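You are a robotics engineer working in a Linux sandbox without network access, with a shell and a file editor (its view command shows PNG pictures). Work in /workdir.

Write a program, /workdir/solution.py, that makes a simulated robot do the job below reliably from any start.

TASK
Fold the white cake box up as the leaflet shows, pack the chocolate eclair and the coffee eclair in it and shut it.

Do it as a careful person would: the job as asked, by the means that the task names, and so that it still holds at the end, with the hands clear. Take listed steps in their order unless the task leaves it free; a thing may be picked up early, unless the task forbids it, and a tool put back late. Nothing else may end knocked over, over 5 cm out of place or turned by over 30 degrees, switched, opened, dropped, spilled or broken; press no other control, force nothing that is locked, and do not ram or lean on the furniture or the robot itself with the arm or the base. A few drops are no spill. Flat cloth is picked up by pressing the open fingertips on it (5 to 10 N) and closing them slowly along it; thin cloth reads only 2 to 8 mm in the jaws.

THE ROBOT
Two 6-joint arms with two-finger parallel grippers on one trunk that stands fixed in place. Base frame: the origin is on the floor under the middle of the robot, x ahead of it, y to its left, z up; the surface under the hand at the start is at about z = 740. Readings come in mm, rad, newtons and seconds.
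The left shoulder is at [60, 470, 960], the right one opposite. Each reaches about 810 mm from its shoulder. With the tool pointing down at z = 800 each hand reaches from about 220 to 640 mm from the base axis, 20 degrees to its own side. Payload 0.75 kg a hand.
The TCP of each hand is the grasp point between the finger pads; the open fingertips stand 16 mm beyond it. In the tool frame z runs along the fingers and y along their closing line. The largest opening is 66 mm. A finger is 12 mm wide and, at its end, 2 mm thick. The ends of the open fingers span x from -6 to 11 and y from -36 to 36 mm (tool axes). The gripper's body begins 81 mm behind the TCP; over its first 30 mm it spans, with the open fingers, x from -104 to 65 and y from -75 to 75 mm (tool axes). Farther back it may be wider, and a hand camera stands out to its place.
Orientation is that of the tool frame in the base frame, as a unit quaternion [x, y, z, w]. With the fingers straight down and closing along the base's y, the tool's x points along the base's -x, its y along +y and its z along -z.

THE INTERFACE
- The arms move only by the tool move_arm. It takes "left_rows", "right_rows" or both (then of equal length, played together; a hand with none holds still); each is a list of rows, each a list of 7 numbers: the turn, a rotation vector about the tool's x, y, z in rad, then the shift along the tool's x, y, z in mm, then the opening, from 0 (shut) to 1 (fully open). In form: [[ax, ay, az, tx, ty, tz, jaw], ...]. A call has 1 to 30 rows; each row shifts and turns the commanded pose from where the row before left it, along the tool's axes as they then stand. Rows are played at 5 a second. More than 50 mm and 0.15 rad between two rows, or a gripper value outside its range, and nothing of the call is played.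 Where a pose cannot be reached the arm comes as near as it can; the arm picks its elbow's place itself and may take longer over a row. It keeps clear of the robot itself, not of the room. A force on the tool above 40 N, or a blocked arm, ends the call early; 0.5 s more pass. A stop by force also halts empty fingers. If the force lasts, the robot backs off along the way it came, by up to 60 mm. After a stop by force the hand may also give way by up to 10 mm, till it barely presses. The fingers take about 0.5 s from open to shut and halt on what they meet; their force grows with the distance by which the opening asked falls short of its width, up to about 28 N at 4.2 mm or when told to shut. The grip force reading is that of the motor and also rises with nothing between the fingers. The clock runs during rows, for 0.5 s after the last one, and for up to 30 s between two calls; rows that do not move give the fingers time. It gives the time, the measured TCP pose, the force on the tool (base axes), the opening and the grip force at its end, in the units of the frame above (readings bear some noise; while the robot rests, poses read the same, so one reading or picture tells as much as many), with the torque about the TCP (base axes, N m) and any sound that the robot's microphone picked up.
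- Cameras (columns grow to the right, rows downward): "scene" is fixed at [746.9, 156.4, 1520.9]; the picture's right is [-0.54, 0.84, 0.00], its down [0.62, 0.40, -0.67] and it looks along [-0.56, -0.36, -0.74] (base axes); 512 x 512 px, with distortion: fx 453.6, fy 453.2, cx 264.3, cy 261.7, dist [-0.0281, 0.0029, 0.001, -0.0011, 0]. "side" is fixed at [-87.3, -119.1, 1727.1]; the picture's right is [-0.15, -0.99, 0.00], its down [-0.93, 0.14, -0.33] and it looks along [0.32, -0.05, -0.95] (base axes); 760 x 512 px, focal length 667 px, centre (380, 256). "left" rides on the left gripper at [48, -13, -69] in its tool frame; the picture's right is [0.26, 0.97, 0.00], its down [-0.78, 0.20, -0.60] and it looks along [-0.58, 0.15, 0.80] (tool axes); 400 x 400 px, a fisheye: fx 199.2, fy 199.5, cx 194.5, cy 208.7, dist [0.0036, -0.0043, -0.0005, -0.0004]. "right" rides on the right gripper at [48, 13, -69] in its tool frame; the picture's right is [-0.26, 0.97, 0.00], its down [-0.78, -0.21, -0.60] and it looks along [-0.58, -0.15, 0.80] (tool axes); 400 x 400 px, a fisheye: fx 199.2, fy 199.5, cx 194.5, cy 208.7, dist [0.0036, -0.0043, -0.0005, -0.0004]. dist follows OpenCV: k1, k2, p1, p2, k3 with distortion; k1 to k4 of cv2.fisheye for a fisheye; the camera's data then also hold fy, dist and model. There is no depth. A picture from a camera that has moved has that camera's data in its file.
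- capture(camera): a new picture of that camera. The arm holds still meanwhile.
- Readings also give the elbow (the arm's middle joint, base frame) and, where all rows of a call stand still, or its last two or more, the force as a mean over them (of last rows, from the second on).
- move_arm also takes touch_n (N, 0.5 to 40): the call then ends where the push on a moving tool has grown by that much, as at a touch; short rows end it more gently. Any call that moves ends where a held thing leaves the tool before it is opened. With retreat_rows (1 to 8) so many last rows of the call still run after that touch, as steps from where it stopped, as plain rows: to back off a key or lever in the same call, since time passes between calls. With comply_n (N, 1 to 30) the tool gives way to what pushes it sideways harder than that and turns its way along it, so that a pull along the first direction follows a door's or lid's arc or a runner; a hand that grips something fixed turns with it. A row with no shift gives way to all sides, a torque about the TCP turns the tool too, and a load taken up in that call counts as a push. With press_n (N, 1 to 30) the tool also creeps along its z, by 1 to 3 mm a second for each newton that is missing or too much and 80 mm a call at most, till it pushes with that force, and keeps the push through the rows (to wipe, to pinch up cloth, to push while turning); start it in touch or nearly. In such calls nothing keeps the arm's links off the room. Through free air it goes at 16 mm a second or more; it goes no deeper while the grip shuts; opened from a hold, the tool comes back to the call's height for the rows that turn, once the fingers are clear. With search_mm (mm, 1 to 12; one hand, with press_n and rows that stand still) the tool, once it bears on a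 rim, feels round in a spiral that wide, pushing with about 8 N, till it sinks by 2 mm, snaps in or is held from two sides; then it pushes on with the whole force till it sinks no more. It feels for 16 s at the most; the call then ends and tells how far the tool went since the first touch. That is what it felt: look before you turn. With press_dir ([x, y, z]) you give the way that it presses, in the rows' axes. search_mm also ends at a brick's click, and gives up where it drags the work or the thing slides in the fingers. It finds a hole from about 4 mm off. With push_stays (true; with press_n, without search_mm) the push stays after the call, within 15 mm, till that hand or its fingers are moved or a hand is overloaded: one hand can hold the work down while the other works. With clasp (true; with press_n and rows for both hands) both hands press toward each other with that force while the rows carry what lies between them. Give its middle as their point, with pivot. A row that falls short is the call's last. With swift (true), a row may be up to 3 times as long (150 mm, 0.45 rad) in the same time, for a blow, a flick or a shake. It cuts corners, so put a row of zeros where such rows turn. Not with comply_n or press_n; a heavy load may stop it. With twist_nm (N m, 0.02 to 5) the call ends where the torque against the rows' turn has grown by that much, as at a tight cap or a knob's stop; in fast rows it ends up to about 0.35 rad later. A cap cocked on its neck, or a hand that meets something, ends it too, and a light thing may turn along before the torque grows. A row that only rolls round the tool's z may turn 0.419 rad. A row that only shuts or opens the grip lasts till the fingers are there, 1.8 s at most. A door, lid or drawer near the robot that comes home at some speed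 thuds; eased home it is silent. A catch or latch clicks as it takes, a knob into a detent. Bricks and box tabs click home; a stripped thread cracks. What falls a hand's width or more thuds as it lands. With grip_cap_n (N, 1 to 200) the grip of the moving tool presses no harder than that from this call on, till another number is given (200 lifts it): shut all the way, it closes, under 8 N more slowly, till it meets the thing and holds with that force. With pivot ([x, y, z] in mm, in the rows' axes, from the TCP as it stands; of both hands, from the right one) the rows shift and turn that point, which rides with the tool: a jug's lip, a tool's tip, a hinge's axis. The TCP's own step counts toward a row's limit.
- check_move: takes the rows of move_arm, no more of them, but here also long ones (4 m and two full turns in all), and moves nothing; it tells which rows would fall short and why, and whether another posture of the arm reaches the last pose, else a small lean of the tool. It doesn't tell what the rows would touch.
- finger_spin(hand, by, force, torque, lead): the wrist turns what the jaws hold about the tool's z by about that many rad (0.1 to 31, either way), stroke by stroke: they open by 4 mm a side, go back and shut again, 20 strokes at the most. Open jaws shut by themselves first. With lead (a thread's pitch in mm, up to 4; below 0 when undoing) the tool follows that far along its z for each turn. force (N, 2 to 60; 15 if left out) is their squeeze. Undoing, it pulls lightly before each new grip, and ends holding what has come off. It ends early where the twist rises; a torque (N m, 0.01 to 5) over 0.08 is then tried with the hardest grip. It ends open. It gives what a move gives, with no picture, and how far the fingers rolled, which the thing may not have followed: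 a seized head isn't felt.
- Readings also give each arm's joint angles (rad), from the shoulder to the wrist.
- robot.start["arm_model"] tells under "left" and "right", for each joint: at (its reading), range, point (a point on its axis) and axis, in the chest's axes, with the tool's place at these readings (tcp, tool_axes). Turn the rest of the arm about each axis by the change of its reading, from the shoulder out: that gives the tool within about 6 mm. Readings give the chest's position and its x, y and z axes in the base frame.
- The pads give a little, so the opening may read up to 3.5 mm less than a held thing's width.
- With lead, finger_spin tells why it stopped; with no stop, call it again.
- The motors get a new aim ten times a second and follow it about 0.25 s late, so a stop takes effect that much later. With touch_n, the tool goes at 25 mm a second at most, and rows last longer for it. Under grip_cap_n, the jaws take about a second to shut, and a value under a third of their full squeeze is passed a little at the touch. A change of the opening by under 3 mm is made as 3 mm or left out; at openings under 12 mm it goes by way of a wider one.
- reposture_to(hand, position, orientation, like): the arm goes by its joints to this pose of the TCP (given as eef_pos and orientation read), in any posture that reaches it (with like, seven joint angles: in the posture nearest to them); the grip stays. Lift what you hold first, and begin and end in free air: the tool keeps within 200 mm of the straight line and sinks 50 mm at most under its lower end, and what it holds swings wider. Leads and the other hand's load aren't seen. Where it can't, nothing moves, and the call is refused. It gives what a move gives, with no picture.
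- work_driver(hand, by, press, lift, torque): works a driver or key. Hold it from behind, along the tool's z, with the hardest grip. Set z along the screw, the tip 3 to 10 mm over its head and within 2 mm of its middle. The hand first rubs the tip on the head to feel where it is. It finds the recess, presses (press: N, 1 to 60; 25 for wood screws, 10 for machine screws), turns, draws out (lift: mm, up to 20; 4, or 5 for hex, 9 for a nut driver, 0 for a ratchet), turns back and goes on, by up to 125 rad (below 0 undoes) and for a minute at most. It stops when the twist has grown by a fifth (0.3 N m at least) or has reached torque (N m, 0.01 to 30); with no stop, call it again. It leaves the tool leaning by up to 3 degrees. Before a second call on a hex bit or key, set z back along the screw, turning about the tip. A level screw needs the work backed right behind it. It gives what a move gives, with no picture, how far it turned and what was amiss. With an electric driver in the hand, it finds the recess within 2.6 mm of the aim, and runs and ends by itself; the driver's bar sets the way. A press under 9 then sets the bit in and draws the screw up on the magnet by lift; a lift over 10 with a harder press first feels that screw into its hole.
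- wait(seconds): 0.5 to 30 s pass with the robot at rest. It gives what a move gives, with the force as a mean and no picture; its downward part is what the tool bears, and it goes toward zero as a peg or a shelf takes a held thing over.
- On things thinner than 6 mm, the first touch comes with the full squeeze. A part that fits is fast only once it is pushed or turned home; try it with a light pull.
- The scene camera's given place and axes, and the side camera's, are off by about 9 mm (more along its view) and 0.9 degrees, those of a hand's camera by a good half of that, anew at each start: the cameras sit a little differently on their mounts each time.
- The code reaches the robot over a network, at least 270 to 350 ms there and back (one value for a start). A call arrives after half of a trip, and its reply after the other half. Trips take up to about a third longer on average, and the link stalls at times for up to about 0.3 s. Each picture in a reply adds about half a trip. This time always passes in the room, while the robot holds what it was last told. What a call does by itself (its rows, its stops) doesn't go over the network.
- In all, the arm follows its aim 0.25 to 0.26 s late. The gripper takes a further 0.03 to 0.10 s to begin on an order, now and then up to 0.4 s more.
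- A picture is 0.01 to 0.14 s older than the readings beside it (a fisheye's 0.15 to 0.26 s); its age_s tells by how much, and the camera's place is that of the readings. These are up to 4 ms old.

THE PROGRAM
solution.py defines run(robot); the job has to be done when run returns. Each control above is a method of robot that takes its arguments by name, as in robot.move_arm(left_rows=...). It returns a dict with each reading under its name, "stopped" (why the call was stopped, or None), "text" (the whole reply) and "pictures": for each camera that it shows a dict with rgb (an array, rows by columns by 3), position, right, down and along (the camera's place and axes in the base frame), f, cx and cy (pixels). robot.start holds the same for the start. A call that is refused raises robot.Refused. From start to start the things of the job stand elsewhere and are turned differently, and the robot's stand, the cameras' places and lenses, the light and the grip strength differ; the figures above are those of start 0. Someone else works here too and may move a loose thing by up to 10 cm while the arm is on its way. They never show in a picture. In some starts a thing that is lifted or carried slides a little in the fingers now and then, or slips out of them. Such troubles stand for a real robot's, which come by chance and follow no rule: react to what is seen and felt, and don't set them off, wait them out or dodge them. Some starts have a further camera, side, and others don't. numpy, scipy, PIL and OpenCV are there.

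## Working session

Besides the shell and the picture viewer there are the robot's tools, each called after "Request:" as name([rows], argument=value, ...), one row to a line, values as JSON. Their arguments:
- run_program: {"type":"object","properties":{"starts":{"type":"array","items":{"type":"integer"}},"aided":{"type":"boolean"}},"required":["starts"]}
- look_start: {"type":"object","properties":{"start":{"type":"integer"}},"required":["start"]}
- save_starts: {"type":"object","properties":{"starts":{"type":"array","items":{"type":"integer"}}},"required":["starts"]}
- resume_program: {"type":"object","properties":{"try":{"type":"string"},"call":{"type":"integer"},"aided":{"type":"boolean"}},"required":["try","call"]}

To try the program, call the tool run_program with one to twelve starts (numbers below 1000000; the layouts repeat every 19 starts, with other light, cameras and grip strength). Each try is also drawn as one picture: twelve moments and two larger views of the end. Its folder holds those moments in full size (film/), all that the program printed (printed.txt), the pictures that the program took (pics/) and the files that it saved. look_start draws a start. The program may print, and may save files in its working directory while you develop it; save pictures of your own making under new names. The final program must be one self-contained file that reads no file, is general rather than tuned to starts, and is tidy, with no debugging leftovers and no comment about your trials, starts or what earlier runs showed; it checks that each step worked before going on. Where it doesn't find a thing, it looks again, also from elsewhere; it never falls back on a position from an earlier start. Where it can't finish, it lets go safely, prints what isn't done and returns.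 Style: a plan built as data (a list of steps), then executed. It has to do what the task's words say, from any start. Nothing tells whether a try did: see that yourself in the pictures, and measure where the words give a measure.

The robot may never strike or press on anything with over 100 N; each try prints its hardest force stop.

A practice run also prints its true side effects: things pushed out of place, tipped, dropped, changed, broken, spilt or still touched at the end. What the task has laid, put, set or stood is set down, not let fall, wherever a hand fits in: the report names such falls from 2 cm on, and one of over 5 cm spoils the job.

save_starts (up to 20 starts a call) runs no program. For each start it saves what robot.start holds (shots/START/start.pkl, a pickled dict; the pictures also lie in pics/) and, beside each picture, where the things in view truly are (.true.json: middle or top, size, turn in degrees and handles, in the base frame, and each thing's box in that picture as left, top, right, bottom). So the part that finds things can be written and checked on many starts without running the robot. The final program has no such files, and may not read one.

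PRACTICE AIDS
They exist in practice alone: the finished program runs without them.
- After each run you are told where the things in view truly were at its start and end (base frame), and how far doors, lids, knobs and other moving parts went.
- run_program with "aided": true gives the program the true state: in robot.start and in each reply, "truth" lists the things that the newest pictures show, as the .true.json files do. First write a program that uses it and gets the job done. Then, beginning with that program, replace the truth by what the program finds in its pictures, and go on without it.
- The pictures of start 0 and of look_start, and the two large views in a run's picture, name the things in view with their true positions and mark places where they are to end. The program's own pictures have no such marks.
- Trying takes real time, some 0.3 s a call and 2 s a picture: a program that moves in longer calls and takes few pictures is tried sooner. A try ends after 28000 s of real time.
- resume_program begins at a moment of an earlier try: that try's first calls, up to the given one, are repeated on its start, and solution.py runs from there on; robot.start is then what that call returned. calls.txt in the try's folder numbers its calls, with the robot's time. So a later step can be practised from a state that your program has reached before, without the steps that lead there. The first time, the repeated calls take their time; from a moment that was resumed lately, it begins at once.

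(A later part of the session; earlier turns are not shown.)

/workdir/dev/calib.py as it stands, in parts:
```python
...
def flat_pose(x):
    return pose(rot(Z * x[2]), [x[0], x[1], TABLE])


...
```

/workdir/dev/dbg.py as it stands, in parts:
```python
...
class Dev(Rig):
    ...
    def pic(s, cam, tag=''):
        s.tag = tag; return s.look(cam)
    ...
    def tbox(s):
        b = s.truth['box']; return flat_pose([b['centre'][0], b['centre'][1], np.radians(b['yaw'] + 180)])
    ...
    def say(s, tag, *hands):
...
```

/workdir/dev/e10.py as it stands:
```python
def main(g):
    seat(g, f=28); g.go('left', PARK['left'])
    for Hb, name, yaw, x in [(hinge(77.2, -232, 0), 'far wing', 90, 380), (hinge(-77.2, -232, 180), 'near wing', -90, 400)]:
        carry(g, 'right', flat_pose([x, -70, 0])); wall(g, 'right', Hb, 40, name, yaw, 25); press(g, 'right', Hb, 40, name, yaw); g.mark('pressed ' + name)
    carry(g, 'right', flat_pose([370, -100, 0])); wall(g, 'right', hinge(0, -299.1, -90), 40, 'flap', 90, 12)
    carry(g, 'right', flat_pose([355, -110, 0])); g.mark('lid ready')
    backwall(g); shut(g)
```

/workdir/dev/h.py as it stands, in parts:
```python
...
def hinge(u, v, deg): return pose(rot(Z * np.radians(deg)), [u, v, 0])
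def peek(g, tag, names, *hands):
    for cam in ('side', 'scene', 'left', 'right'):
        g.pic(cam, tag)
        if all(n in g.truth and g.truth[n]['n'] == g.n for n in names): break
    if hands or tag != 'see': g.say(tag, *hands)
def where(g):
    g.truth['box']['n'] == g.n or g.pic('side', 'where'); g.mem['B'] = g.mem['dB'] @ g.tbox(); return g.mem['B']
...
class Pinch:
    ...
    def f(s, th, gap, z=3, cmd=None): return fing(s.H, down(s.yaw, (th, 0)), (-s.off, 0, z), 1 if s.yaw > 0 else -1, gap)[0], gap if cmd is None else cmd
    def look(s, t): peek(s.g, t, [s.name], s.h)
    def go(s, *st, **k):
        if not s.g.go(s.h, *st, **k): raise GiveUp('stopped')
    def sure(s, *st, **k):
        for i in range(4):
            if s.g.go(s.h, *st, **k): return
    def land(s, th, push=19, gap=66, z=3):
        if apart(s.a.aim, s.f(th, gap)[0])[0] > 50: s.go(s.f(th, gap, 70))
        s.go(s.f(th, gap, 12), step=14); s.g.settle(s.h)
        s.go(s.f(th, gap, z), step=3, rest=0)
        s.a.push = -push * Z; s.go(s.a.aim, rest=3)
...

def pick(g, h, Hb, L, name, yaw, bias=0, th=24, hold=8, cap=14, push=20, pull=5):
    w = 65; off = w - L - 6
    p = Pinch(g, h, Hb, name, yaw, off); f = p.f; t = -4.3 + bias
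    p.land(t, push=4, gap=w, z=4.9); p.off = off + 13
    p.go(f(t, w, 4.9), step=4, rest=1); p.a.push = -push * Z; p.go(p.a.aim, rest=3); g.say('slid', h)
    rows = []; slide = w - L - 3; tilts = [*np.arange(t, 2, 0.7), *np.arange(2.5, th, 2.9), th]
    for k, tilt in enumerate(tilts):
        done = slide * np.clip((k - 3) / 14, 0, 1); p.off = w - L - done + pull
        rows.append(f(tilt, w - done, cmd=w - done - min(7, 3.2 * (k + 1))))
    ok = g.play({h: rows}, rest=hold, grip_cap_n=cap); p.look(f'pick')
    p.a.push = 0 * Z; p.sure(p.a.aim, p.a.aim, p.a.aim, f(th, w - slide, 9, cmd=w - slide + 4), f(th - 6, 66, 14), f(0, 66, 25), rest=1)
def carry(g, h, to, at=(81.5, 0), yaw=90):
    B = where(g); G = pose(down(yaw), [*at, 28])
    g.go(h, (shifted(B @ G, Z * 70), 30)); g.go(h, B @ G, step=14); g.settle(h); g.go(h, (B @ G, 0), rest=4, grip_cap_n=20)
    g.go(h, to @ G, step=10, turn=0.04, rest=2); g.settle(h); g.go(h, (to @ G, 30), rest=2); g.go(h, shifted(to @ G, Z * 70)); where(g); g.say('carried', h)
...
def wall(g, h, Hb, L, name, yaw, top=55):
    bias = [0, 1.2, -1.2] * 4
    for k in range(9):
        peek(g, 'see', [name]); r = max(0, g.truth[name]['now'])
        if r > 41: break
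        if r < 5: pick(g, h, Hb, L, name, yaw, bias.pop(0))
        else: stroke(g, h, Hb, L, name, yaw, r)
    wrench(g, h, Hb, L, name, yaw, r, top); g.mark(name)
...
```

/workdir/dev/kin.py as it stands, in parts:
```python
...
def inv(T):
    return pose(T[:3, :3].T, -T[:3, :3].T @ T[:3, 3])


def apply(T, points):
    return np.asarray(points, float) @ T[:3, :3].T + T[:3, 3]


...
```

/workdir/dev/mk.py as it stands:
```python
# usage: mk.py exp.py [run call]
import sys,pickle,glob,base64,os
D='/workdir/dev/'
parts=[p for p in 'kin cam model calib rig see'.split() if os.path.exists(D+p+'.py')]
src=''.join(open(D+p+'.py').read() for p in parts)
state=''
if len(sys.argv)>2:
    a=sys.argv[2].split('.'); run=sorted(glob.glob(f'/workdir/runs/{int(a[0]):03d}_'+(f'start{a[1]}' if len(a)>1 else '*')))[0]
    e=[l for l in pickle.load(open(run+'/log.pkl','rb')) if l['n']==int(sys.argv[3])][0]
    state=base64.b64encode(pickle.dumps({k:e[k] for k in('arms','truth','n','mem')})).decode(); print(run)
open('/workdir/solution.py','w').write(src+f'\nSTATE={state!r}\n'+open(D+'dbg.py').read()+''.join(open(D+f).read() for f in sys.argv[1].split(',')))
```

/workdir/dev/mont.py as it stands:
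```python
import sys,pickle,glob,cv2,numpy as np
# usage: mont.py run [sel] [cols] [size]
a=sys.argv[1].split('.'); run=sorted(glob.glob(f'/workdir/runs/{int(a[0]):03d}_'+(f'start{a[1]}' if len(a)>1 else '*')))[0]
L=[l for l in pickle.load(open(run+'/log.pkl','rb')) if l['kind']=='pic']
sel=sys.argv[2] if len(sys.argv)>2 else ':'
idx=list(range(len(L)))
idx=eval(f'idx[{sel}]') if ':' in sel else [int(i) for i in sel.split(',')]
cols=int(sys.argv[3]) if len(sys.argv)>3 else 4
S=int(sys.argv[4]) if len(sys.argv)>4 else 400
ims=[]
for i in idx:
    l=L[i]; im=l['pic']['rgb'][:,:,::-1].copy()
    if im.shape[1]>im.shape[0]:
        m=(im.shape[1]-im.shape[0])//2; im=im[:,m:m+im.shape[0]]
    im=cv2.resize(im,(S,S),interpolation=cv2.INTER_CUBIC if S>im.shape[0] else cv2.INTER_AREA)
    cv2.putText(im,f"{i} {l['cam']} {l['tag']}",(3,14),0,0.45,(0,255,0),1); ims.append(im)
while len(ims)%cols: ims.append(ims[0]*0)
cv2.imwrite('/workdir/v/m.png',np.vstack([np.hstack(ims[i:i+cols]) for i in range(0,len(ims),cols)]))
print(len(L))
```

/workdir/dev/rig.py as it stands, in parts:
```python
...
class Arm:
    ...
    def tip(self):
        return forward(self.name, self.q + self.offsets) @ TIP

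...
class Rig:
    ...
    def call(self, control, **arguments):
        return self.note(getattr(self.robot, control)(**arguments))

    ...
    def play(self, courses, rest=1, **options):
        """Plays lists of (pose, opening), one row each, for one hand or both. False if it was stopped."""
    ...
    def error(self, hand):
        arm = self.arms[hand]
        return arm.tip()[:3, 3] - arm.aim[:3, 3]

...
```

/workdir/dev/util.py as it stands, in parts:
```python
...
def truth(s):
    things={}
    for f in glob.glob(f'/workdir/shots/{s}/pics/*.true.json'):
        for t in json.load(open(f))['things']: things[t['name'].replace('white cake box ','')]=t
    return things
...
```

Request:
resume_program(try="043_start2", call=396, aided=true)

```text
start 2: the program ran to its end; ended at 1188 s after 152 calls; force stops 1, the hardest at 40 N; side effects: none; picture: runs/056_start2/film.png
truly, at the start (base frame, mm): white cake box middle [349.0, -236.0, 741.0], turned -177.0 degrees; chocolate eclair middle [478.0, 201.0, 756.0], turned -105.0 degrees; white cake box inside top [349.0, -238.0, 743.0], turned -177.0 degrees; coffee eclair middle [458.0, 127.0, 756.0], turned -105.0 degrees; white cake box left side middle [455.0, -230.0, 741.0], turned to 0.0 degrees (shut 90.0, open 0.0); white cake box left back ear middle [461.0, -341.0, 741.0], turned to 0.0 degrees (shut 90.0, open 0.0); white cake box back wall middle [355.0, -347.0, 741.0], turned to -0.0 degrees (shut 90.0, open 0.0); white cake box left front ear middle [448.0, -118.0, 741.0], turned to -0.0 degrees (shut 90.0, open 0.0); cake box leaflet middle [674.0, -267.0, 873.0], turned -89.0 degrees; white cake box front wall middle [343.0, -125.0, 741.0], turned to -0.0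 degrees (shut 90.0, open 0.0); small baking tray middle [468.0, 164.0, 745.0], turned -105.0 degrees; white cake box right side middle [243.0, -242.0, 741.0], turned to 0.0 degrees (shut 90.0, open 0.0); white cake box left lid wing middle [457.0, -451.0, 741.0], turned to 0.0 degrees (shut 90.0, open 0.0); white cake box wall top middle [341.0, -97.0, 741.0], turned to -0.0 degrees (shut 90.0, open 0.0); white cake box right back ear middle [249.0, -352.0, 741.0], turned to 0.0 degrees (shut 90.0, open 0.0); white cake box lid middle [361.0, -453.0, 741.0], turned to 0.0 degrees (shut 90.0, open 0.0)
truly, at the end (base frame, mm): white cake box middle [409.0, -81.0, 741.0], turned 179.0 degrees; chocolate eclair middle [478.0, 201.0, 756.0], turned -105.0 degrees; white cake box inside top [409.0, -83.0, 743.0], turned 179.0 degrees; coffee eclair middle [458.0, 127.0, 756.0], turned -105.0 degrees; white cake box right lid wing middle [311.0, -301.0, 742.0], turned to 0.9 degrees (shut 90.0, open 0.0); white cake box lid middle [407.0, -299.0, 742.0], turned to -0.0 degrees (shut 90.0, open 0.0); white cake box lid flap middle [406.0, -400.0, 742.0], turned to 0.5 degrees (shut 90.0, open 0.0); white cake box right back ear middle [353.0, -170.0, 766.0], turned to 77.3 degrees (shut 90.0, open 0.0); white cake box back wall middle [408.0, -193.0, 742.0], turned to 0.0 degrees (shut 90.0, open 0.0); white cake box left lid wing middle [498.0, -303.0, 754.0], turned to 42.8 degrees (shut 90.0, open 0.0); white cake box left back ear middle [463.0, -171.0, 766.0], turned to 77.0 degrees (shut 90.0, open 0.0); white cake box right side middle [327.0, -81.0, 766.0], turned to 88.9 degrees (shut 90.0, open 0.0); white cake box left side middle [491.0, -82.0, 766.0], turned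 to 89.6 degrees (shut 90.0, open 0.0); white cake box inner wall middle [410.0, -2.0, 767.0], turned to 95.6 degrees (shut 90.0, open 0.0); white cake box wall top middle [410.0, 2.0, 791.0], turned to 83.5 degrees (shut 90.0, open 0.0); white cake box front wall middle [410.0, 5.0, 766.0], turned to 89.4 degrees (shut 90.0, open 0.0)
truly, parts that move: white cake box left side turns from 90 (shut) to 0 (open) degrees: 0 at the start, 0 to 89.6 on the way, 89.6 at the end; white cake box left back ear turns from 90 (shut) to 0 (open) degrees: 0 at the start, 0 to 77.1 on the way, 77 at the end; white cake box back wall turns from 90 (shut) to 0 (open) degrees: -0 at the start, -0.2 to 0.1 on the way, 0 at the end; white cake box left front ear turns from 90 (shut) to 0 (open) degrees: -0 at the start, -0 to 89.6 on the way, 89.6 at the end; white cake box front wall turns from 90 (shut) to 0 (open) degrees: -0 at the start, -0 to 90.5 on the way, 89.4 at the end; white cake box right side turns from 90 (shut) to 0 (open) degrees: 0 at the start, 0 to 89 on the way, 88.9 at the end; white cake box left lid wing turns from 90 (shut) to 0 (open) degrees: 0 at the start, 0 to 85 on the way, 42.8 at the end; white cake box wall top turns from 90 (shut) to 0 (open) degrees: -0 at the start, -0 to 84.4 on the way, 83.5 at the end
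[404] seat: l -0,80,51 e -0,-0,-2 w0.0 g25 F 6,-17,31 | far back ear=77 far front ear=90 far side=89 front=90 inner=95 near back ear=78 near front ear=91 near side=89 top=84 | 352,-150,742 6
[415] carried: r 80,0,96 e -1,1,-2 w30.2 g0 F -1,-1,-8 | front=89 near front ear=90 | 388,-80,742 0
[422] slid: r 79,-233,0 e 1,-1,-2 w65.8 g2 F 9,3,6 |  | 385,-79,741 -1
[424] pick: r 83,-233,8 e -5,-1,-3 w35.7 g0 F -3,1,16 |  | 392,-77,742 -1
[433] slid: r 75,-233,-0 e -2,-1,-4 w65.8 g1 F 5,2,7 |  | 389,-74,741 -3
[435] pick: r 80,-234,8 e -8,-2,-4 w37.7 g0 F -3,1,15 |  | 392,-73,742 -3
[442] slid: r 78,-235,1 e 1,-3,-1 w66.1 g0 F 9,4,7 | near back ear=77 | 388,-71,741 -5
[444] pick: r 81,-234,8 e -8,-2,-4 w35.4 g0 F -1,2,15 | near wing=1 | 395,-70,742 -5
[451] slid: r 77,-235,0 e -1,-3,-2 w66.1 g0 F 12,6,6 |  | 390,-67,741 -8
[453] pick: r 80,-235,8 e -9,-3,-4 w36.2 g0 F -4,1,15 |  | 396,-65,742 -7
[462] slid: r 77,-233,-1 e -0,-1,-4 w66.1 g0 F 10,6,4 |  | 393,-62,741 -9
[464] pick: r 82,-232,8 e -6,-0,-4 w37.4 g0 F -3,1,12 |  | 402,-61,742 -8
[471] slid: r 81,-234,0 e 3,-2,-1 w65.8 g1 F 13,6,8 |  | 400,-60,741 -10
[473] pick: r 82,-233,8 e -7,-1,-4 w35.4 g0 F -2,2,14 |  | 405,-58,742 -9
[480] slid: r 79,-233,0 e 1,-1,-2 w66.1 g0 F 9,4,8 |  | 402,-55,741 -11
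[482] pick: r 81,-233,7 e -7,-1,-4 w34.5 g0 F -4,-3,10 | far wing=11 | 405,-54,742 -11
[490] r11 w47/45: r 93,-235,10 e -0,-3,-3 w38.0 g8 F 3,3,7 | far wing=29 | 401,-52,742 -13
[501] r14 w38/42: r 88,-235,14 e 1,-3,-1 w37.4 g10 F -3,-2,17 | far wing=59 inner=96 | 396,-49,742 -14
[505] r14 closed: r 83,-231,20 e 8,1,9 w10.7 g32 F 7,3,5 | far wing=50 | 387,-44,742 -16
[508] wrench: r 72,-229,30 e 3,3,9 w7.5 g28 F -2,-1,17 | far wing=85 | 384,-44,742 -14
[512] done: r 77,-232,82 e 0,0,0 w30.4 g0 F 1,1,-3 | far wing=49 | 379,-43,741 -14
MARK far wing call 513
[521] press: r 40,-238,4 e -0,-6,-2 w16.2 g0 F 0,-2,0 | far wing=43 | 376,-45,742 -14
[525] pressed: r 62,-233,77 e 0,0,0 w66.1 g0 F 3,4,-2 |  | 375,-42,742 -14
MARK pressed far wing call 526
[536] carried: r 81,1,99 e 1,-1,1 w30.2 g0 F 9,8,-5 | far side=90 | 409,-81,741 -1
stopped: stopped in row 4 (right hand): the force on the tool passed its limit at 40 N (the reading
GIVEUP stopped
```

```bash
cd /workdir/dev; cat > e11.py <<'E'
def trial(g, h, Hb, L, name, yaw, t0, push, cap, d1, d2, off=12, th=5):
    w = min(66, L + off + 6); p = Pinch(g, h, Hb, name, yaw, off); f = p.f; B0 = where(g); a = p.a
    out = f't0 {t0} push {push} cap {cap} d {d1},{d2}: '
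    def rec():
        nonlocal out
        e = p.H[:3, :3].T @ g.error(h); Hn = g.mem['dB'] @ g.tbox() @ Hb; T = a.tip()
        ys = 1 if yaw > 0 else -1; an = apply(inv(Hn) @ T, [0, ys * a.width / 2, 0]); ou = apply(inv(Hn) @ T, [0, -ys * a.width / 2, 0])
        out += f"[a{g.truth[name]['now']:.1f} w{a.width:.1f} g{g.reading[h + '_finger_force']:.0f} an{an[0]:.0f},{an[2]:.1f} ou{ou[0]:.0f},{ou[2]:.1f} e{e[0]:.0f} bx{(inv(p.H) @ Hn)[0, 3]:.0f}] "
    p.land(t0, push=push, gap=w); rec()
    c = L + off - 7
    p.off = off + d1; g.go(h, f(t0, L + off, cmd=c), step=3, rest=3, grip_cap_n=cap); rec()
    for k in (1, 2):
        p.off = off + d1 + d2 * k / 2; g.go(h, f(t0 + (th - t0) * k / 2, L + off, cmd=c), step=3, turn=0.03, rest=0); rec()
    a.push = 0 * Z; p.sure(f(t0, L + off, cmd=w), a.aim, a.aim, f(0, w, 25), rest=1)
    print(out, f"rest {g.truth[name]['now']:.0f}")
def main(g):
    Hb = hinge(77.2, -232, 0); g.pic('side')
    for k, v in enumerate([(-2, 20, 12, 8, 10), (-1, 20, 12, 8, 10), (-3, 20, 12, 8, 10), (-2, 20, 9, 8, 10), (-2, 20, 16, 8, 10), (-2, 20, 12, 0, 0), (-2, 14, 9, 8, 10), (-4, 20, 12, 14, 10)]):
        B = where(g)
        if np.linalg.norm(apply(B, [77, -232, 0])[:2] - [457, -310]) > 35: carry(g, 'right', flat_pose([390, -75, 0]))
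        trial(g, 'right', Hb, 40, 'far wing', 90, *v)
E
cd ..; python3 dev/mk.py prep.py,h.py,h2.py,e11.py 56 415
```

```text
/workdir/runs/056_start2
```

Request:
resume_program(try="056_start2", call=415, aided=true)

```text
start 2: the program ran to its end; ended at 1071 s after 89 calls; force stops 0; side effects: none; picture: runs/057_start2/film.png
truly, at the start (base frame, mm): white cake box middle [349.0, -236.0, 741.0], turned -177.0 degrees; chocolate eclair middle [478.0, 201.0, 756.0], turned -105.0 degrees; white cake box inside top [349.0, -238.0, 743.0], turned -177.0 degrees; coffee eclair middle [458.0, 127.0, 756.0], turned -105.0 degrees; white cake box left side middle [455.0, -230.0, 741.0], turned to 0.0 degrees (shut 90.0, open 0.0); white cake box left back ear middle [461.0, -341.0, 741.0], turned to 0.0 degrees (shut 90.0, open 0.0); white cake box back wall middle [355.0, -347.0, 741.0], turned to -0.0 degrees (shut 90.0, open 0.0); white cake box left front ear middle [448.0, -118.0, 741.0], turned to -0.0 degrees (shut 90.0, open 0.0); cake box leaflet middle [674.0, -267.0, 873.0], turned -89.0 degrees; white cake box front wall middle [343.0, -125.0, 741.0], turned to -0.0 degrees (shut 90.0, open 0.0); small baking tray middle [468.0, 164.0, 745.0], turned -105.0 degrees; white cake box right side middle [243.0, -242.0, 741.0], turned to 0.0 degrees (shut 90.0, open 0.0); white cake box left lid wing middle [457.0, -451.0, 741.0], turned to 0.0 degrees (shut 90.0, open 0.0); white cake box wall top middle [341.0, -97.0, 741.0], turned to -0.0 degrees (shut 90.0, open 0.0); white cake box right back ear middle [249.0, -352.0, 741.0], turned to 0.0 degrees (shut 90.0, open 0.0); white cake box lid middle [361.0, -453.0, 741.0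], turned to 0.0 degrees (shut 90.0, open 0.0)
truly, at the end (base frame, mm): white cake box middle [355.0, -83.0, 742.0], turned 175.0 degrees; chocolate eclair middle [478.0, 201.0, 756.0], turned -105.0 degrees; white cake box inside top [355.0, -84.0, 743.0], turned 175.0 degrees; coffee eclair middle [458.0, 127.0, 756.0], turned -105.0 degrees; white cake box left lid wing middle [432.0, -310.0, 742.0], turned to 0.1 degrees (shut 90.0, open 0.0); white cake box lid middle [337.0, -299.0, 741.0], turned to 0.0 degrees (shut 90.0, open 0.0); white cake box left back ear middle [402.0, -176.0, 766.0], turned to 77.1 degrees (shut 90.0, open 0.0); white cake box lid flap middle [328.0, -400.0, 742.0], turned to 0.4 degrees (shut 90.0, open 0.0); white cake box back wall middle [346.0, -193.0, 742.0], turned to -0.0 degrees (shut 90.0, open 0.0); white cake box right lid wing middle [241.0, -294.0, 742.0], turned to 0.5 degrees (shut 90.0, open 0.0); white cake box right back ear middle [292.0, -167.0, 767.0], turned to 77.4 degrees (shut 90.0, open 0.0); white cake box left side middle [436.0, -89.0, 766.0], turned to 89.6 degrees (shut 90.0, open 0.0); cake box leaflet middle [674.0, -267.0, 873.0], turned -89.0 degrees; white cake box right side middle [273.0, -76.0, 766.0], turned to 88.9 degrees (shut 90.0, open 0.0); white cake box inner wall middle [361.0, -3.0, 767.0], turned to 95.4 degrees (shut 90.0, open 0.0); white cake box wall top middle [362.0, 1.0, 791.0], turned to 83.7 degrees (shut 90.0, open 0.0)
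truly, parts that move: white cake box left side turns from 90 (shut) to 0 (open) degrees: 0 at the start, 0 to 89.6 on the way, 89.6 at the end; white cake box left back ear turns from 90 (shut) to 0 (open) degrees: 0 at the start, 0 to 77.1 on the way, 77.1 at the end; white cake box back wall turns from 90 (shut) to 0 (open) degrees: -0 at the start, -0.1 to 0.5 on the way, -0 at the end; white cake box left front ear turns from 90 (shut) to 0 (open) degrees: -0 at the start, -0 to -0 on the way, -0 at the end; white cake box front wall turns from 90 (shut) to 0 (open) degrees: -0 at the start, -0 to 90.5 on the way, 89.4 at the end; white cake box right side turns from 90 (shut) to 0 (open) degrees: 0 at the start, 0 to 89 on the way, 88.9 at the end; white cake box left lid wing turns from 90 (shut) to 0 (open) degrees: 0 at the start, 0 to 11.5 on the way, 0.1 at the end; white cake box wall top turns from 90 (shut) to 0 (open) degrees: -0 at the start, -0 to 84.4 on the way, 83.7 at the end
t0 -2 push 20 cap 12 d 8,10: [a0.2 w57.7 g0 an-14,0.1 ou44,-2.2 e-2 bx0] [a0.5 w55.4 g10 an-15,0.9 ou40,-1.5 e0 bx-6] [a5.7 w55.1 g10 an-15,1.1 ou40,2.5 e2 bx-10] [a10.4 w54.5 g9 an-15,1.0 ou40,5.7 e2 bx-15]  rest 0
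t0 -1 push 20 cap 12 d 8,10: [a0.2 w57.4 g0 an-12,0.6 ou45,-0.8 e-1 bx0] [a0.7 w51.6 g9 an-11,0.9 ou41,-0.2 e1 bx-8] [a0.9 w44.4 g0 an-10,0.7 ou34,1.7 e-1 bx-12] [a0.9 w44.1 g0 an-7,0.7 ou37,4.2 e2 bx-17]  rest 1
[444] carried: r 81,-4,98 e 1,-0,-0 w30.2 g0 F 7,8,-6 | far back ear=77 far front ear=90 far side=89 far wing=1 front=89 inner=95 near back ear=77 near front ear=90 near side=89 top=84 | 399,-82,742 0
t0 -3 push 20 cap 12 d 8,10: [a0.9 w58.0 g0 an-14,0.5 ou44,-2.7 e-2 bx0] [a1.0 w54.2 g10 an-12,0.9 ou42,-2.0 e0 bx-9] [a6.4 w53.6 g10 an-12,0.6 ou41,1.5 e-0 bx-14] [a11.5 w52.8 g10 an-11,1.1 ou42,5.6 e-0 bx-20]  rest 0
t0 -2 push 20 cap 9 d 8,10: [a0.1 w57.7 g0 an-11,0.3 ou47,-1.7 e1 bx0] [a0.8 w53.4 g8 an-10,0.9 ou43,-0.8 e2 bx-8] [a5.3 w53.1 g7 an-10,1.2 ou43,2.7 e3 bx-12] [a9.7 w53.1 g7 an-11,0.2 ou42,4.6 e2 bx-17]  rest 0
t0 -2 push 20 cap 16 d 8,10: [a0.3 w57.7 g0 an-11,0.1 ou47,-1.9 e1 bx0] [a1.6 w48.4 g10 an-7,0.9 ou41,-0.7 e1 bx-10] [a5.3 w48.1 g9 an-7,0.8 ou41,1.7 e1 bx-15] [a9.8 w47.8 g8 an-6,1.0 ou42,5.1 e1 bx-21]  rest 0
[479] carried: r 82,-1,97 e 2,0,-1 w30.2 g0 F 1,-1,-7 | far side=90 far wing=0 | 399,-84,741 0
t0 -2 push 20 cap 12 d 0,0: [a0.2 w57.7 g0 an-14,0.7 ou44,-1.5 e-2 bx0] [a1.2 w53.4 g10 an-14,0.8 ou39,-1.0 e-1 bx0] [a5.5 w53.4 g10 an-14,0.5 ou39,1.7 e-1 bx0] [a10.3 w53.1 g9 an-14,0.5 ou39,5.0 e-2 bx0]  rest 0
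t0 -2 push 14 cap 9 d 8,10: [a0.3 w58.0 g0 an-12,0.7 ou46,-1.7 e-0 bx0] [a1.4 w52.5 g6 an-10,1.0 ou42,-1.0 e2 bx-8] [a5.7 w51.6 g8 an-11,0.4 ou41,1.3 e0 bx-14] [a9.9 w51.0 g6 an-9,1.4 ou41,5.4 e1 bx-19]  rest 0
t0 -4 push 20 cap 12 d 14,10: [a0.0 w57.7 g0 an-11,1.6 ou47,-2.3 e1 bx0] [a0.5 w46.1 g4 an-5,0.6 ou41,-2.5 e2 bx-16] [a5.3 w46.1 g3 an-5,1.2 ou41,1.6 e3 bx-20] [a9.7 w45.8 g2 an-5,1.0 ou41,4.7 e1 bx-27]  rest 0
```

```bash
cd /workdir/dev; cat > e11.py <<'E'
def trial(g, h, Hb, L, name, yaw, t0, push, cap, d1, d2, off=11, steps=((5, 0.4, 7), (13, 0.8, 9), (22, 1, 13), (32, 1, 15), (43, 1, 16))):
    w = min(66, L + off + 6); p = Pinch(g, h, Hb, name, yaw, off); f = p.f; B0 = where(g); a = p.a
    out = f'{name} t0 {t0} push {push} cap {cap} d {d1},{d2}: '
    def rec():
        nonlocal out
        e = p.H[:3, :3].T @ g.error(h); Hn = g.mem['dB'] @ g.tbox() @ Hb; T = a.tip()
        ys = 1 if yaw > 0 else -1; an = apply(inv(Hn) @ T, [0, ys * a.width / 2, 0]); ou = apply(inv(Hn) @ T, [0, -ys * a.width / 2, 0])
        out += f"[a{g.truth[name]['now']:.1f} w{a.width:.1f} g{g.reading[h + '_finger_force']:.0f} an{an[0]:.0f},{an[2]:.1f} ou{ou[0]:.0f},{ou[2]:.1f} e{e[0]:.0f} bx{(inv(p.H) @ Hn)[0, 3]:.0f}] "
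    p.land(t0, push=push, gap=w); peek(g, 'see', [name]); rec()
    p.off = off + d1; g.go(h, f(t0, L + off, cmd=L + off - 7), step=3, rest=3, grip_cap_n=cap); rec()
    for t, k, c in steps:
        gap = L + off - c + 2
        p.off = gap - L + d1 + d2 * k; g.go(h, f(t, gap, cmd=L + off - c), step=5, turn=0.05, rest=0); rec()
    g.call('wait', seconds=4); rec()
    a.push = 0 * Z; p.sure(a.aim, a.aim, f(43, w, 5), f(0, w, 25), rest=1)
    print(out, f"rest {g.truth[name]['now']:.0f}"); g.go(h, f(0, w, 90))
def main(g):
    g.pic('side')
    trial(g, 'right', hinge(77.2, -232, 0), 40, 'far wing', 90, -3, 20, 12, 8, 10)
    carry(g, 'right', flat_pose([390, -75, 0]))
    trial(g, 'right', hinge(-77.2, -232, 180), 40, 'near wing', -90, -3, 20, 12, 8, 10)
    carry(g, 'right', flat_pose([370, -100, 0]))
    trial(g, 'right', hinge(0, -299.1, -90), 40, 'flap', 90, -3, 20, 12, 8, 10)
E
cd ..; python3 dev/mk.py prep.py,h.py,h2.py,e11.py 56 415
```

```text
/workdir/runs/056_start2
```

Request:
resume_program(try="056_start2", call=415, aided=true)

```text
start 2: the program ran to its end; ended at 1043 s after 63 calls; force stops 0; side effects: none; picture: runs/058_start2/film.png
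truly, at the start (base frame, mm): white cake box middle [349.0, -236.0, 741.0], turned -177.0 degrees; chocolate eclair middle [478.0, 201.0, 756.0], turned -105.0 degrees; white cake box inside top [349.0, -238.0, 743.0], turned -177.0 degrees; coffee eclair middle [458.0, 127.0, 756.0], turned -105.0 degrees; white cake box left side middle [455.0, -230.0, 741.0], turned to 0.0 degrees (shut 90.0, open 0.0); white cake box left back ear middle [461.0, -341.0, 741.0], turned to 0.0 degrees (shut 90.0, open 0.0); white cake box back wall middle [355.0, -347.0, 741.0], turned to -0.0 degrees (shut 90.0, open 0.0); white cake box left front ear middle [448.0, -118.0, 741.0], turned to -0.0 degrees (shut 90.0, open 0.0); cake box leaflet middle [674.0, -267.0, 873.0], turned -89.0 degrees; white cake box front wall middle [343.0, -125.0, 741.0], turned to -0.0 degrees (shut 90.0, open 0.0); small baking tray middle [468.0, 164.0, 745.0], turned -105.0 degrees; white cake box right side middle [243.0, -242.0, 741.0], turned to 0.0 degrees (shut 90.0, open 0.0); white cake box left lid wing middle [457.0, -451.0, 741.0], turned to 0.0 degrees (shut 90.0, open 0.0); white cake box wall top middle [341.0, -97.0, 741.0], turned to -0.0 degrees (shut 90.0, open 0.0); white cake box right back ear middle [249.0, -352.0, 741.0], turned to 0.0 degrees (shut 90.0, open 0.0); white cake box lid middle [361.0, -453.0, 741.0], turned to 0.0 degrees (shut 90.0, open 0.0)
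truly, at the end (base frame, mm): white cake box middle [379.0, -93.0, 742.0], turned -179.0 degrees; chocolate eclair middle [478.0, 201.0, 756.0], turned -105.0 degrees; white cake box inside top [379.0, -95.0, 743.0], turned -179.0 degrees; coffee eclair middle [458.0, 127.0, 756.0], turned -105.0 degrees; white cake box lid flap middle [387.0, -409.0, 751.0], turned to 29.9 degrees (shut 90.0, open 0.0); white cake box lid middle [384.0, -310.0, 741.0], turned to 0.0 degrees (shut 90.0, open 0.0); white cake box right lid wing middle [290.0, -316.0, 750.0], turned to 25.5 degrees (shut 90.0, open 0.0); white cake box left lid wing middle [480.0, -311.0, 745.0], turned to 11.1 degrees (shut 90.0, open 0.0); white cake box back wall middle [381.0, -205.0, 742.0], turned to -0.0 degrees (shut 90.0, open 0.0); white cake box right back ear middle [326.0, -184.0, 766.0], turned to 77.4 degrees (shut 90.0, open 0.0); white cake box left back ear middle [436.0, -181.0, 766.0], turned to 77.1 degrees (shut 90.0, open 0.0); cake box leaflet middle [674.0, -267.0, 873.0], turned -89.0 degrees; small baking tray middle [468.0, 164.0, 745.0], turned -105.0 degrees; white cake box right side middle [297.0, -95.0, 766.0], turned to 88.9 degrees (shut 90.0, open 0.0); white cake box left side middle [460.0, -91.0, 766.0], turned to 89.5 degrees (shut 90.0, open 0.0); white cake box wall top middle [376.0, -10.0, 791.0], turned to 83.7 degrees (shut 90.0, open 0.0)
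truly, parts that move: white cake box left side turns from 90 (shut) to 0 (open) degrees: 0 at the start, 0 to 89.5 on the way, 89.5 at the end; white cake box left back ear turns from 90 (shut) to 0 (open) degrees: 0 at the start, 0 to 77.1 on the way, 77.1 at the end; white cake box back wall turns from 90 (shut) to 0 (open) degrees: -0 at the start, -0.5 to 0.1 on the way, -0 at the end; white cake box left front ear turns from 90 (shut) to 0 (open) degrees: -0 at the start, -0 to 89.6 on the way, 89.6 at the end; white cake box front wall turns from 90 (shut) to 0 (open) degrees: -0 at the start, -0 to 89.4 on the way, 89.4 at the end; white cake box right side turns from 90 (shut) to 0 (open) degrees: 0 at the start, 0 to 89 on the way, 88.9 at the end; white cake box left lid wing turns from 90 (shut) to 0 (open) degrees: 0 at the start, 0 to 31.1 on the way, 11.1 at the end; white cake box wall top turns from 90 (shut) to 0 (open) degrees: -0 at the start, -0 to 83.8 on the way, 83.7 at the end
far wing t0 -3 push 20 cap 12 d 8,10: [a0.2 w57.1 g1 an-13,0.4 ou44,-2.8 e-2 bx0] [a0.4 w51.9 g10 an-9,0.7 ou43,-2.1 e0 bx-10] [a10.7 w51.6 g10 an-9,1.2 ou43,5.6 e1 bx-11] [a21.0 w51.0 g10 an-9,0.8 ou41,12.1 e1 bx-13] [a31.1 w47.0 g8 an-9,1.4 ou35,19.0 e1 bx-12] [a11.1 w35.1 g0 an-3,1.7 ou27,19.8 e-4 bx-15] [a11.1 w34.2 g0 an-3,1.8 ou22,24.7 e-4 bx-15] [a11.1 w33.9 g0 an-3,1.1 ou22,23.9 e-4 bx-15]  rest 11
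[440] carried: r 81,-0,98 e 1,0,-0 w29.9 g0 F 8,7,-6 | far back ear=77 far front ear=90 far side=90 far wing=11 front=89 inner=95 near back ear=77 near front ear=90 near side=89 top=84 | 399,-85,742 0
near wing t0 -3 push 20 cap 12 d 8,10: [a0.2 w56.8 g0 an-9,1.1 ou48,-1.6 e2 bx0] [a0.6 w45.5 g6 an-6,0.9 ou39,-0.7 e10 bx0] [a10.1 w45.2 g5 an-6,0.8 ou38,5.8 e11 bx0] [a19.9 w44.7 g7 an-7,1.2 ou36,12.6 e13 bx0] [a30.4 w44.1 g11 an-7,1.6 ou33,19.6 e12 bx0] [a41.5 w43.2 g10 an-7,1.9 ou29,26.0 e11 bx0] [a53.0 w41.2 g8 an-6,2.3 ou23,31.5 e10 bx0] [a48.3 w38.0 g10 an-0,2.4 ou27,29.4 e10 bx-5]  rest 26
[462] carried: r 80,-2,98 e -2,0,-0 w29.9 g0 F -1,-2,-6 | near wing=26 | 377,-108,742 0
flap t0 -3 push 20 cap 12 d 8,10: [a0.4 w57.1 g0 an-11,0.9 ou46,-2.1 e1 bx0] [a0.8 w53.9 g10 an-11,1.1 ou43,-1.5 e12 bx3] [a12.1 w53.4 g9 an-11,1.5 ou42,6.8 e13 bx2] [a23.2 w52.5 g10 an-12,1.2 ou39,13.8 e14 bx2] [a35.5 w51.0 g9 an-12,1.0 ou35,20.9 e13 bx2] [a49.3 w49.0 g10 an-12,0.8 ou28,27.8 e10 bx2] [a63.0 w45.8 g9 an-12,1.3 ou21,33.6 e8 bx2] [a54.6 w40.6 g8 an-3,1.5 ou26,30.2 e13 bx-0]  rest 30
```

```bash
cd /workdir/dev; python3 - <<'E'
s=open('h.py').read()
a=s.index('def pick('); b=s.index('def carry(')
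s=s[:a]+'''def pick(g, h, Hb, L, name, yaw, bias=0):
    off = 10; w = min(66, L + off + 6); t0 = -3 + bias
    p = Pinch(g, h, Hb, name, yaw, off); f = p.f; a = p.a
    p.land(t0, push=20, gap=w)
    p.off = off + 8; g.go(h, f(t0, L + off, cmd=L + 3.5), step=3, rest=3, grip_cap_n=16); g.say('bit', h)
    rows = []
    for t in np.arange(t0 + 2.8, 43, 2.8):
        gap = L + np.interp(t, [0, 14, 43], [5, -1, -6]); p.off = np.interp(t, [0, 14], [5, 1]) + np.interp(t, [-3, 14], [8, 16])
        rows.append(f(t, gap, cmd=gap - np.interp(t, [0, 14], [2, 7])))
    g.play({h: rows}, rest=1); g.say('up', h); g.call('wait', seconds=4); p.look('held')
    a.push = 0 * Z; p.off = 6; p.sure(a.aim, a.aim, f(43, w, 5), f(0, w, 25), rest=1)
'''+s[b:]
s=s.replace("if r < 5: pick","if r < 8: pick")
open('h.py','w').write(s)
E
sed -i "s/seat(g, f=28); g.go('left', PARK\['left'\])/pass/" e10.py
cd ..; python3 dev/mk.py prep.py,h.py,h2.py,e10.py 56 415
```

```text
/workdir/runs/056_start2
```

Request:
resume_program(try="056_start2", call=415, aided=true)

```text
start 2: the program ran to its end; ended at 1392 s after 217 calls; force stops 3, the hardest at 40 N; side effects: none; picture: runs/059_start2/film.png
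truly, at the start (base frame, mm): white cake box middle [349.0, -236.0, 741.0], turned -177.0 degrees; chocolate eclair middle [478.0, 201.0, 756.0], turned -105.0 degrees; white cake box inside top [349.0, -238.0, 743.0], turned -177.0 degrees; coffee eclair middle [458.0, 127.0, 756.0], turned -105.0 degrees; white cake box left side middle [455.0, -230.0, 741.0], turned to 0.0 degrees (shut 90.0, open 0.0); white cake box left back ear middle [461.0, -341.0, 741.0], turned to 0.0 degrees (shut 90.0, open 0.0); white cake box back wall middle [355.0, -347.0, 741.0], turned to -0.0 degrees (shut 90.0, open 0.0); white cake box left front ear middle [448.0, -118.0, 741.0], turned to -0.0 degrees (shut 90.0, open 0.0); cake box leaflet middle [674.0, -267.0, 873.0], turned -89.0 degrees; white cake box front wall middle [343.0, -125.0, 741.0], turned to -0.0 degrees (shut 90.0, open 0.0); small baking tray middle [468.0, 164.0, 745.0], turned -105.0 degrees; white cake box right side middle [243.0, -242.0, 741.0], turned to 0.0 degrees (shut 90.0, open 0.0); white cake box left lid wing middle [457.0, -451.0, 741.0], turned to 0.0 degrees (shut 90.0, open 0.0); white cake box wall top middle [341.0, -97.0, 741.0], turned to -0.0 degrees (shut 90.0, open 0.0); white cake box right back ear middle [249.0, -352.0, 741.0], turned to 0.0 degrees (shut 90.0, open 0.0); white cake box lid middle [361.0, -453.0, 741.0], turned to 0.0 degrees (shut 90.0, open 0.0)
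truly, at the end (base frame, mm): white cake box middle [431.0, -63.0, 742.0], turned -174.0 degrees; chocolate eclair middle [478.0, 201.0, 756.0], turned -105.0 degrees; white cake box inside top [431.0, -65.0, 743.0], turned -174.0 degrees; coffee eclair middle [458.0, 127.0, 756.0], turned -105.0 degrees; white cake box right lid wing middle [378.0, -291.0, 761.0], turned to 88.4 degrees (shut 90.0, open 0.0); white cake box lid middle [455.0, -279.0, 741.0], turned to 0.1 degrees (shut 90.0, open 0.0); white cake box lid flap middle [466.0, -380.0, 742.0], turned to 0.8 degrees (shut 90.0, open 0.0); white cake box right back ear middle [386.0, -158.0, 767.0], turned to 77.2 degrees (shut 90.0, open 0.0); white cake box back wall middle [443.0, -174.0, 742.0], turned to -0.1 degrees (shut 90.0, open 0.0); white cake box left lid wing middle [551.0, -272.0, 742.0], turned to 1.1 degrees (shut 90.0, open 0.0); white cake box left back ear middle [496.0, -146.0, 766.0], turned to 76.9 degrees (shut 90.0, open 0.0); white cake box right side middle [350.0, -72.0, 766.0], turned to 88.8 degrees (shut 90.0, open 0.0); cake box leaflet middle [674.0, -267.0, 873.0], turned -89.0 degrees; white cake box left side middle [513.0, -54.0, 766.0], turned to 89.1 degrees (shut 90.0, open 0.0); white cake box right front ear middle [370.0, 14.0, 767.0], turned to 89.6 degrees (shut 90.0, open 0.0); white cake box wall top middle [422.0, 20.0, 791.0], turned to 83.3 degrees (shut 90.0, open 0.0)
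truly, parts that move: white cake box left side turns from 90 (shut) to 0 (open) degrees: 0 at the start, 0 to 89.4 on the way, 89.1 at the end; white cake box left back ear turns from 90 (shut) to 0 (open) degrees: 0 at the start, 0 to 77.1 on the way, 76.9 at the end; white cake box back wall turns from 90 (shut) to 0 (open) degrees: -0 at the start, -0.2 to 0.2 on the way, -0.1 at the end; white cake box left front ear turns from 90 (shut) to 0 (open) degrees: -0 at the start, -0 to 89.6 on the way, 89.6 at the end; white cake box front wall turns from 90 (shut) to 0 (open) degrees: -0 at the start, -0 to 89.4 on the way, 89.4 at the end; white cake box right side turns from 90 (shut) to 0 (open) degrees: 0 at the start, 0 to 89 on the way, 88.8 at the end; white cake box left lid wing turns from 90 (shut) to 0 (open) degrees: 0 at the start, 0 to 2.1 on the way, 1.1 at the end; white cake box wall top turns from 90 (shut) to 0 (open) degrees: -0 at the start, -0 to 83.8 on the way, 83.3 at the end
63,742 -17
[513] bit: r 90,-235,-0 e 6,-3,-1 w44.4 g4 F 13,8,6 |  | 333,-60,742 -17
[514] up: r 73,-238,10 e -0,-6,-5 w25.2 g0 F 4,3,13 |  | 329,-59,742 -18
[516] held: r 73,-238,10 e -0,-6,-4 w25.2 g0 F 3,2,12 |  | 329,-59,742 -18
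[520] r0 closed: r 76,-231,10 e -0,1,-1 w0.0 g25 F 6,7,-9 |  | 329,-57,741 -18
[523] wrench: r 67,-235,15 e -3,-3,-3 w0.0 g25 F 1,0,1 |  | 329,-57,741 -18
[527] done: r 75,-233,79 e 0,0,0 w29.9 g0 F 3,3,-0 |  | 329,-57,741 -18
MARK far wing call 528
[536] press: r 46,-236,6 e 6,-4,-0 w16.8 g0 F 1,-0,-4 |  | 331,-59,742 -18
[540] pressed: r 82,-232,77 e 0,0,0 w66.1 g0 F 2,4,0 |  | 330,-61,742 -17
MARK pressed far wing call 541
[549] carried: r 82,-4,98 e 1,-1,-0 w30.2 g0 F 0,-0,-7 |  | 409,-77,742 0
[560] bit: r -95,-234,0 e -11,-2,-2 w44.7 g8 F -18,-8,34 | near wing=1 | 408,-78,742 0
stopped: stopped in row 8 (right hand): the force on the tool passed its limit at 40 N (the reading
[561] up: r -93,-231,8 e 0,0,0 w46.7 g0 F 4,4,-1 | near wing=4 | 413,-77,741 -1
[563] held: r -93,-231,7 e -0,-0,-0 w43.5 g0 F -0,1,2 |  | 413,-77,742 -1
[570] bit: r -93,-233,0 e -9,-1,-2 w51.0 g15 F -18,-7,30 | near wing=5 | 413,-77,742 0
stopped: stopped in row 6 (right hand): the force on the tool passed its limit at 40 N (the reading
[571] up: r -91,-231,7 e 0,0,0 w59.4 g0 F 4,3,6 | far wing=1 near wing=4 | 417,-75,742 0
[573] held: r -90,-231,6 e 1,-0,-1 w50.2 g1 F 5,2,2 |  | 416,-76,742 -1
stopped: stopped in row 4 (right hand): the force on the tool passed its limit at 40 N (the reading
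[581] bit: r -98,-233,-0 e 0,0,0 w46.7 g0 F 6,3,-0 |  | 419,-75,742 0
[582] up: r -90,-232,15 e -17,-0,1 w38.3 g14 F -20,-7,30 | near wing=50 | 419,-75,742 -1
[584] held: r -90,-232,15 e -17,-0,1 w38.0 g16 F -12,-5,31 |  | 419,-75,742 -1
[594] r25 w40/39: r -91,-232,14 e -2,0,-1 w32.2 g10 F 2,2,15 | near wing=70 top=83 | 422,-75,742 -1
[604] r40 w26/34: r -82,-232,7 e 1,-0,-4 w16.2 g7 F -4,-1,10 | near wing=104 | 422,-74,742 0
[609] r60 closed: r -75,-231,10 e 1,1,-1 w2.0 g32 F -9,-5,2 | near wing=88 | 422,-70,742 2
[612] wrench: r -69,-232,15 e 1,0,-2 w2.0 g32 F -7,-3,4 | near wing=112 | 424,-71,744 2 t2
[616] done: r -77,-231,82 e 0,0,0 w29.9 g0 F 3,1,-2 | near wing=66 | 426,-70,742 3
MARK near wing call 617
[627] press: r -43,-231,5 e -3,1,-1 w17.4 g5 F 5,1,7 | near wing=149 | 428,-64,742 6
[631] pressed: r -63,-234,78 e 0,0,0 w65.8 g0 F 4,2,-2 | near wing=88 | 431,-63,742 6
MARK pressed near wing call 632
GIVEUP the right hand cannot reach [504. -44. 838.]
```

```bash
cd /workdir; head -24 runs/059*/printed.txt; python3 dev/mont.py 59 0:8 4 380
```

```text
[426] carried: r 85,2,108 e 1,2,10 w29.9 g0 F 1,-0,-7 | far back ear=77 far front ear=90 far side=89 front=89 inner=95 near back ear=78 near front ear=90 near side=89 top=84 | 386,-80,741 0
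[434] bit: r 86,-234,-1 e 1,-2,-2 w47.3 g12 F 16,4,9 | far wing=2 | 381,-79,742 -1
[435] up: r 73,-236,9 e 0,-4,-5 w25.8 g0 F 6,1,17 | far wing=0 | 376,-78,742 -2
[437] held: r 73,-237,10 e 0,-5,-4 w25.2 g0 F 3,-2,19 | near back ear=77 | 376,-78,742 -2
[445] bit: r 85,-235,-0 e 1,-3,-2 w46.4 g9 F 14,5,7 | far wing=1 | 372,-77,742 -3
[446] up: r 74,-237,11 e 1,-5,-3 w25.8 g0 F 6,2,14 |  | 370,-77,742 -4
[448] held: r 73,-238,10 e 0,-6,-4 w25.5 g0 F 7,3,14 |  | 370,-77,742 -4
[454] bit: r 89,-235,-1 e 5,-3,-2 w44.4 g3 F 17,7,5 | far wing=0 | 367,-74,741 -5
[455] up: r 74,-239,10 e 1,-7,-5 w26.4 g0 F 5,2,15 |  | 363,-73,742 -7
[457] held: r 74,-238,10 e 0,-6,-4 w26.1 g0 F 4,1,15 |  | 363,-73,742 -7
[464] bit: r 88,-234,0 e 3,-2,-2 w46.4 g8 F 14,6,9 | far wing=1 | 363,-73,742 -7
[465] up: r 73,-237,11 e -0,-5,-4 w26.1 g0 F 6,3,15 |  | 358,-72,742 -8
[467] held: r 72,-237,10 e -1,-5,-4 w25.8 g0 F 6,1,15 |  | 358,-72,742 -8
[473] bit: r 86,-234,-0 e 1,-2,-2 w46.4 g9 F 12,6,8 | far wing=2 flap=1 | 355,-70,742 -8
[474] up: r 73,-237,10 e 1,-5,-5 w25.5 g0 F 7,3,15 | far wing=0 | 352,-69,742 -10
[476] held: r 73,-236,10 e 0,-4,-5 w25.2 g0 F 7,3,14 |  | 352,-69,742 -10
[482] bit: r 89,-234,-0 e 5,-2,-1 w44.1 g3 F 14,7,6 |  | 349,-67,742 -10
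[483] up: r 74,-236,10 e 1,-4,-4 w26.1 g0 F 6,4,14 | far wing=1 | 346,-66,742 -11
[485] held: r 74,-237,10 e 1,-5,-5 w25.8 g0 F 6,3,14 | inner=96 | 346,-66,742 -11
[493] bit: r 86,-237,-0 e 2,-5,-2 w46.7 g10 F 12,7,8 |  | 343,-65,742 -13
[494] up: r 74,-239,10 e 1,-7,-4 w26.1 g0 F 5,4,14 |  | 340,-64,742 -14
[496] held: r 74,-239,10 e 1,-7,-4 w25.8 g0 F 6,3,11 |  | 340,-64,742 -14
[503] bit: r 87,-236,1 e 3,-4,-1 w47.0 g10 F 11,7,9 | far wing=2 | 337,-64,742 -15
[504] up: r 72,-238,11 e -0,-6,-4 w28.7 g0 F 4,4,15 | far wing=0 | 333,-63,742 -17
43
```

```bash
cd /workdir/dev; cat > e11.py <<'E'
def trial(g, h, Hb, L, name, yaw, tag, t0=-3, cap=16, d1=8, d2=4, pull=0, c1=3.5, c2=(3, 1, -1.2), gaps=(5, 3.9, 2.7), offs=(5, 4.3, 3.5), push=20, rest=3):
    off = 10; w = min(66, L + off + 6); p = Pinch(g, h, Hb, name, yaw, off); f = p.f; a = p.a
    out = f'{tag}: '
    def rec():
        nonlocal out
        e = p.H[:3, :3].T @ g.error(h); Hn = g.mem['dB'] @ g.tbox() @ Hb; T = a.tip(); F = p.H[:3, :3].T @ g.reading[h + '_wrist_force']
        ys = 1 if yaw > 0 else -1; an = apply(inv(Hn) @ T, [0, ys * a.width / 2, 0]); ou = apply(inv(Hn) @ T, [0, -ys * a.width / 2, 0])
        out += f"[a{g.truth[name]['now']:.1f} w{a.width:.1f} g{g.reading[h + '_finger_force']:.0f} an{an[0]:.0f},{an[2]:.1f} ou{ou[0]:.0f},{ou[2]:.1f} e{e[0]:.0f} bx{(inv(p.H) @ Hn)[0, 3]:.0f} F{F[0]:.0f},{F[2]:.0f}] "
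    p.land(t0, push=push, gap=w); peek(g, 'see', [name]); a.push = -push * Z - pull * p.H[:3, 0]
    p.off = off + d1; g.go(h, f(t0, L + off, cmd=L + c1), step=3, rest=rest, grip_cap_n=cap); rec()
    rows = []
    for k, t in enumerate((-0.2, 2.6, 5)):
        p.off = offs[k] + d1 + d2 * (k + 1) / 3; rows.append(f(t, L + gaps[k], cmd=L + c2[k]))
    g.play({h: rows}, rest=0); rec()
    a.push = 0 * Z; p.sure(f(t0, L + off, cmd=w), a.aim, a.aim, f(0, w, 25), rest=1)
    print(out)
def main(g):
    Hb = hinge(77.2, -232, 0); g.pic('side')
    K = dict(gaps=(10,) * 3, offs=(10,) * 3)
    for tag, v in [('A', {}), ('B const cmd', dict(c2=(3.5,) * 3)), ('C cap12', dict(cap=12)), ('D old', dict(cap=12, c2=(3.5,) * 3, **K)), ('E old cap16', dict(c2=(3.5,) * 3, **K)), ('F old closing', dict(**K)),
                   ('G force', dict(cap=12, c2=(3.5,) * 3, d1=3, d2=0, pull=7, **K)), ('H force closing', dict(d1=3, d2=0, pull=7)), ('I force t-2', dict(t0=-2, cap=12, c2=(3.5,) * 3, d1=3, d2=0, pull=7, **K)), ('J force t-4', dict(t0=-4, cap=12, c2=(3.5,) * 3, d1=3, d2=0, pull=7, **K))]:
        B = where(g)
        if np.linalg.norm(apply(B, [77, -232, 0])[:2] - [457, -310]) > 40: carry(g, 'right', flat_pose([395, -75, 0]))
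        trial(g, 'right', Hb, 40, 'far wing', 90, tag, **v)
E
cd ..; python3 dev/mk.py prep.py,h.py,h2.py,e11.py 56 415
```

```text
/workdir/runs/056_start2
```

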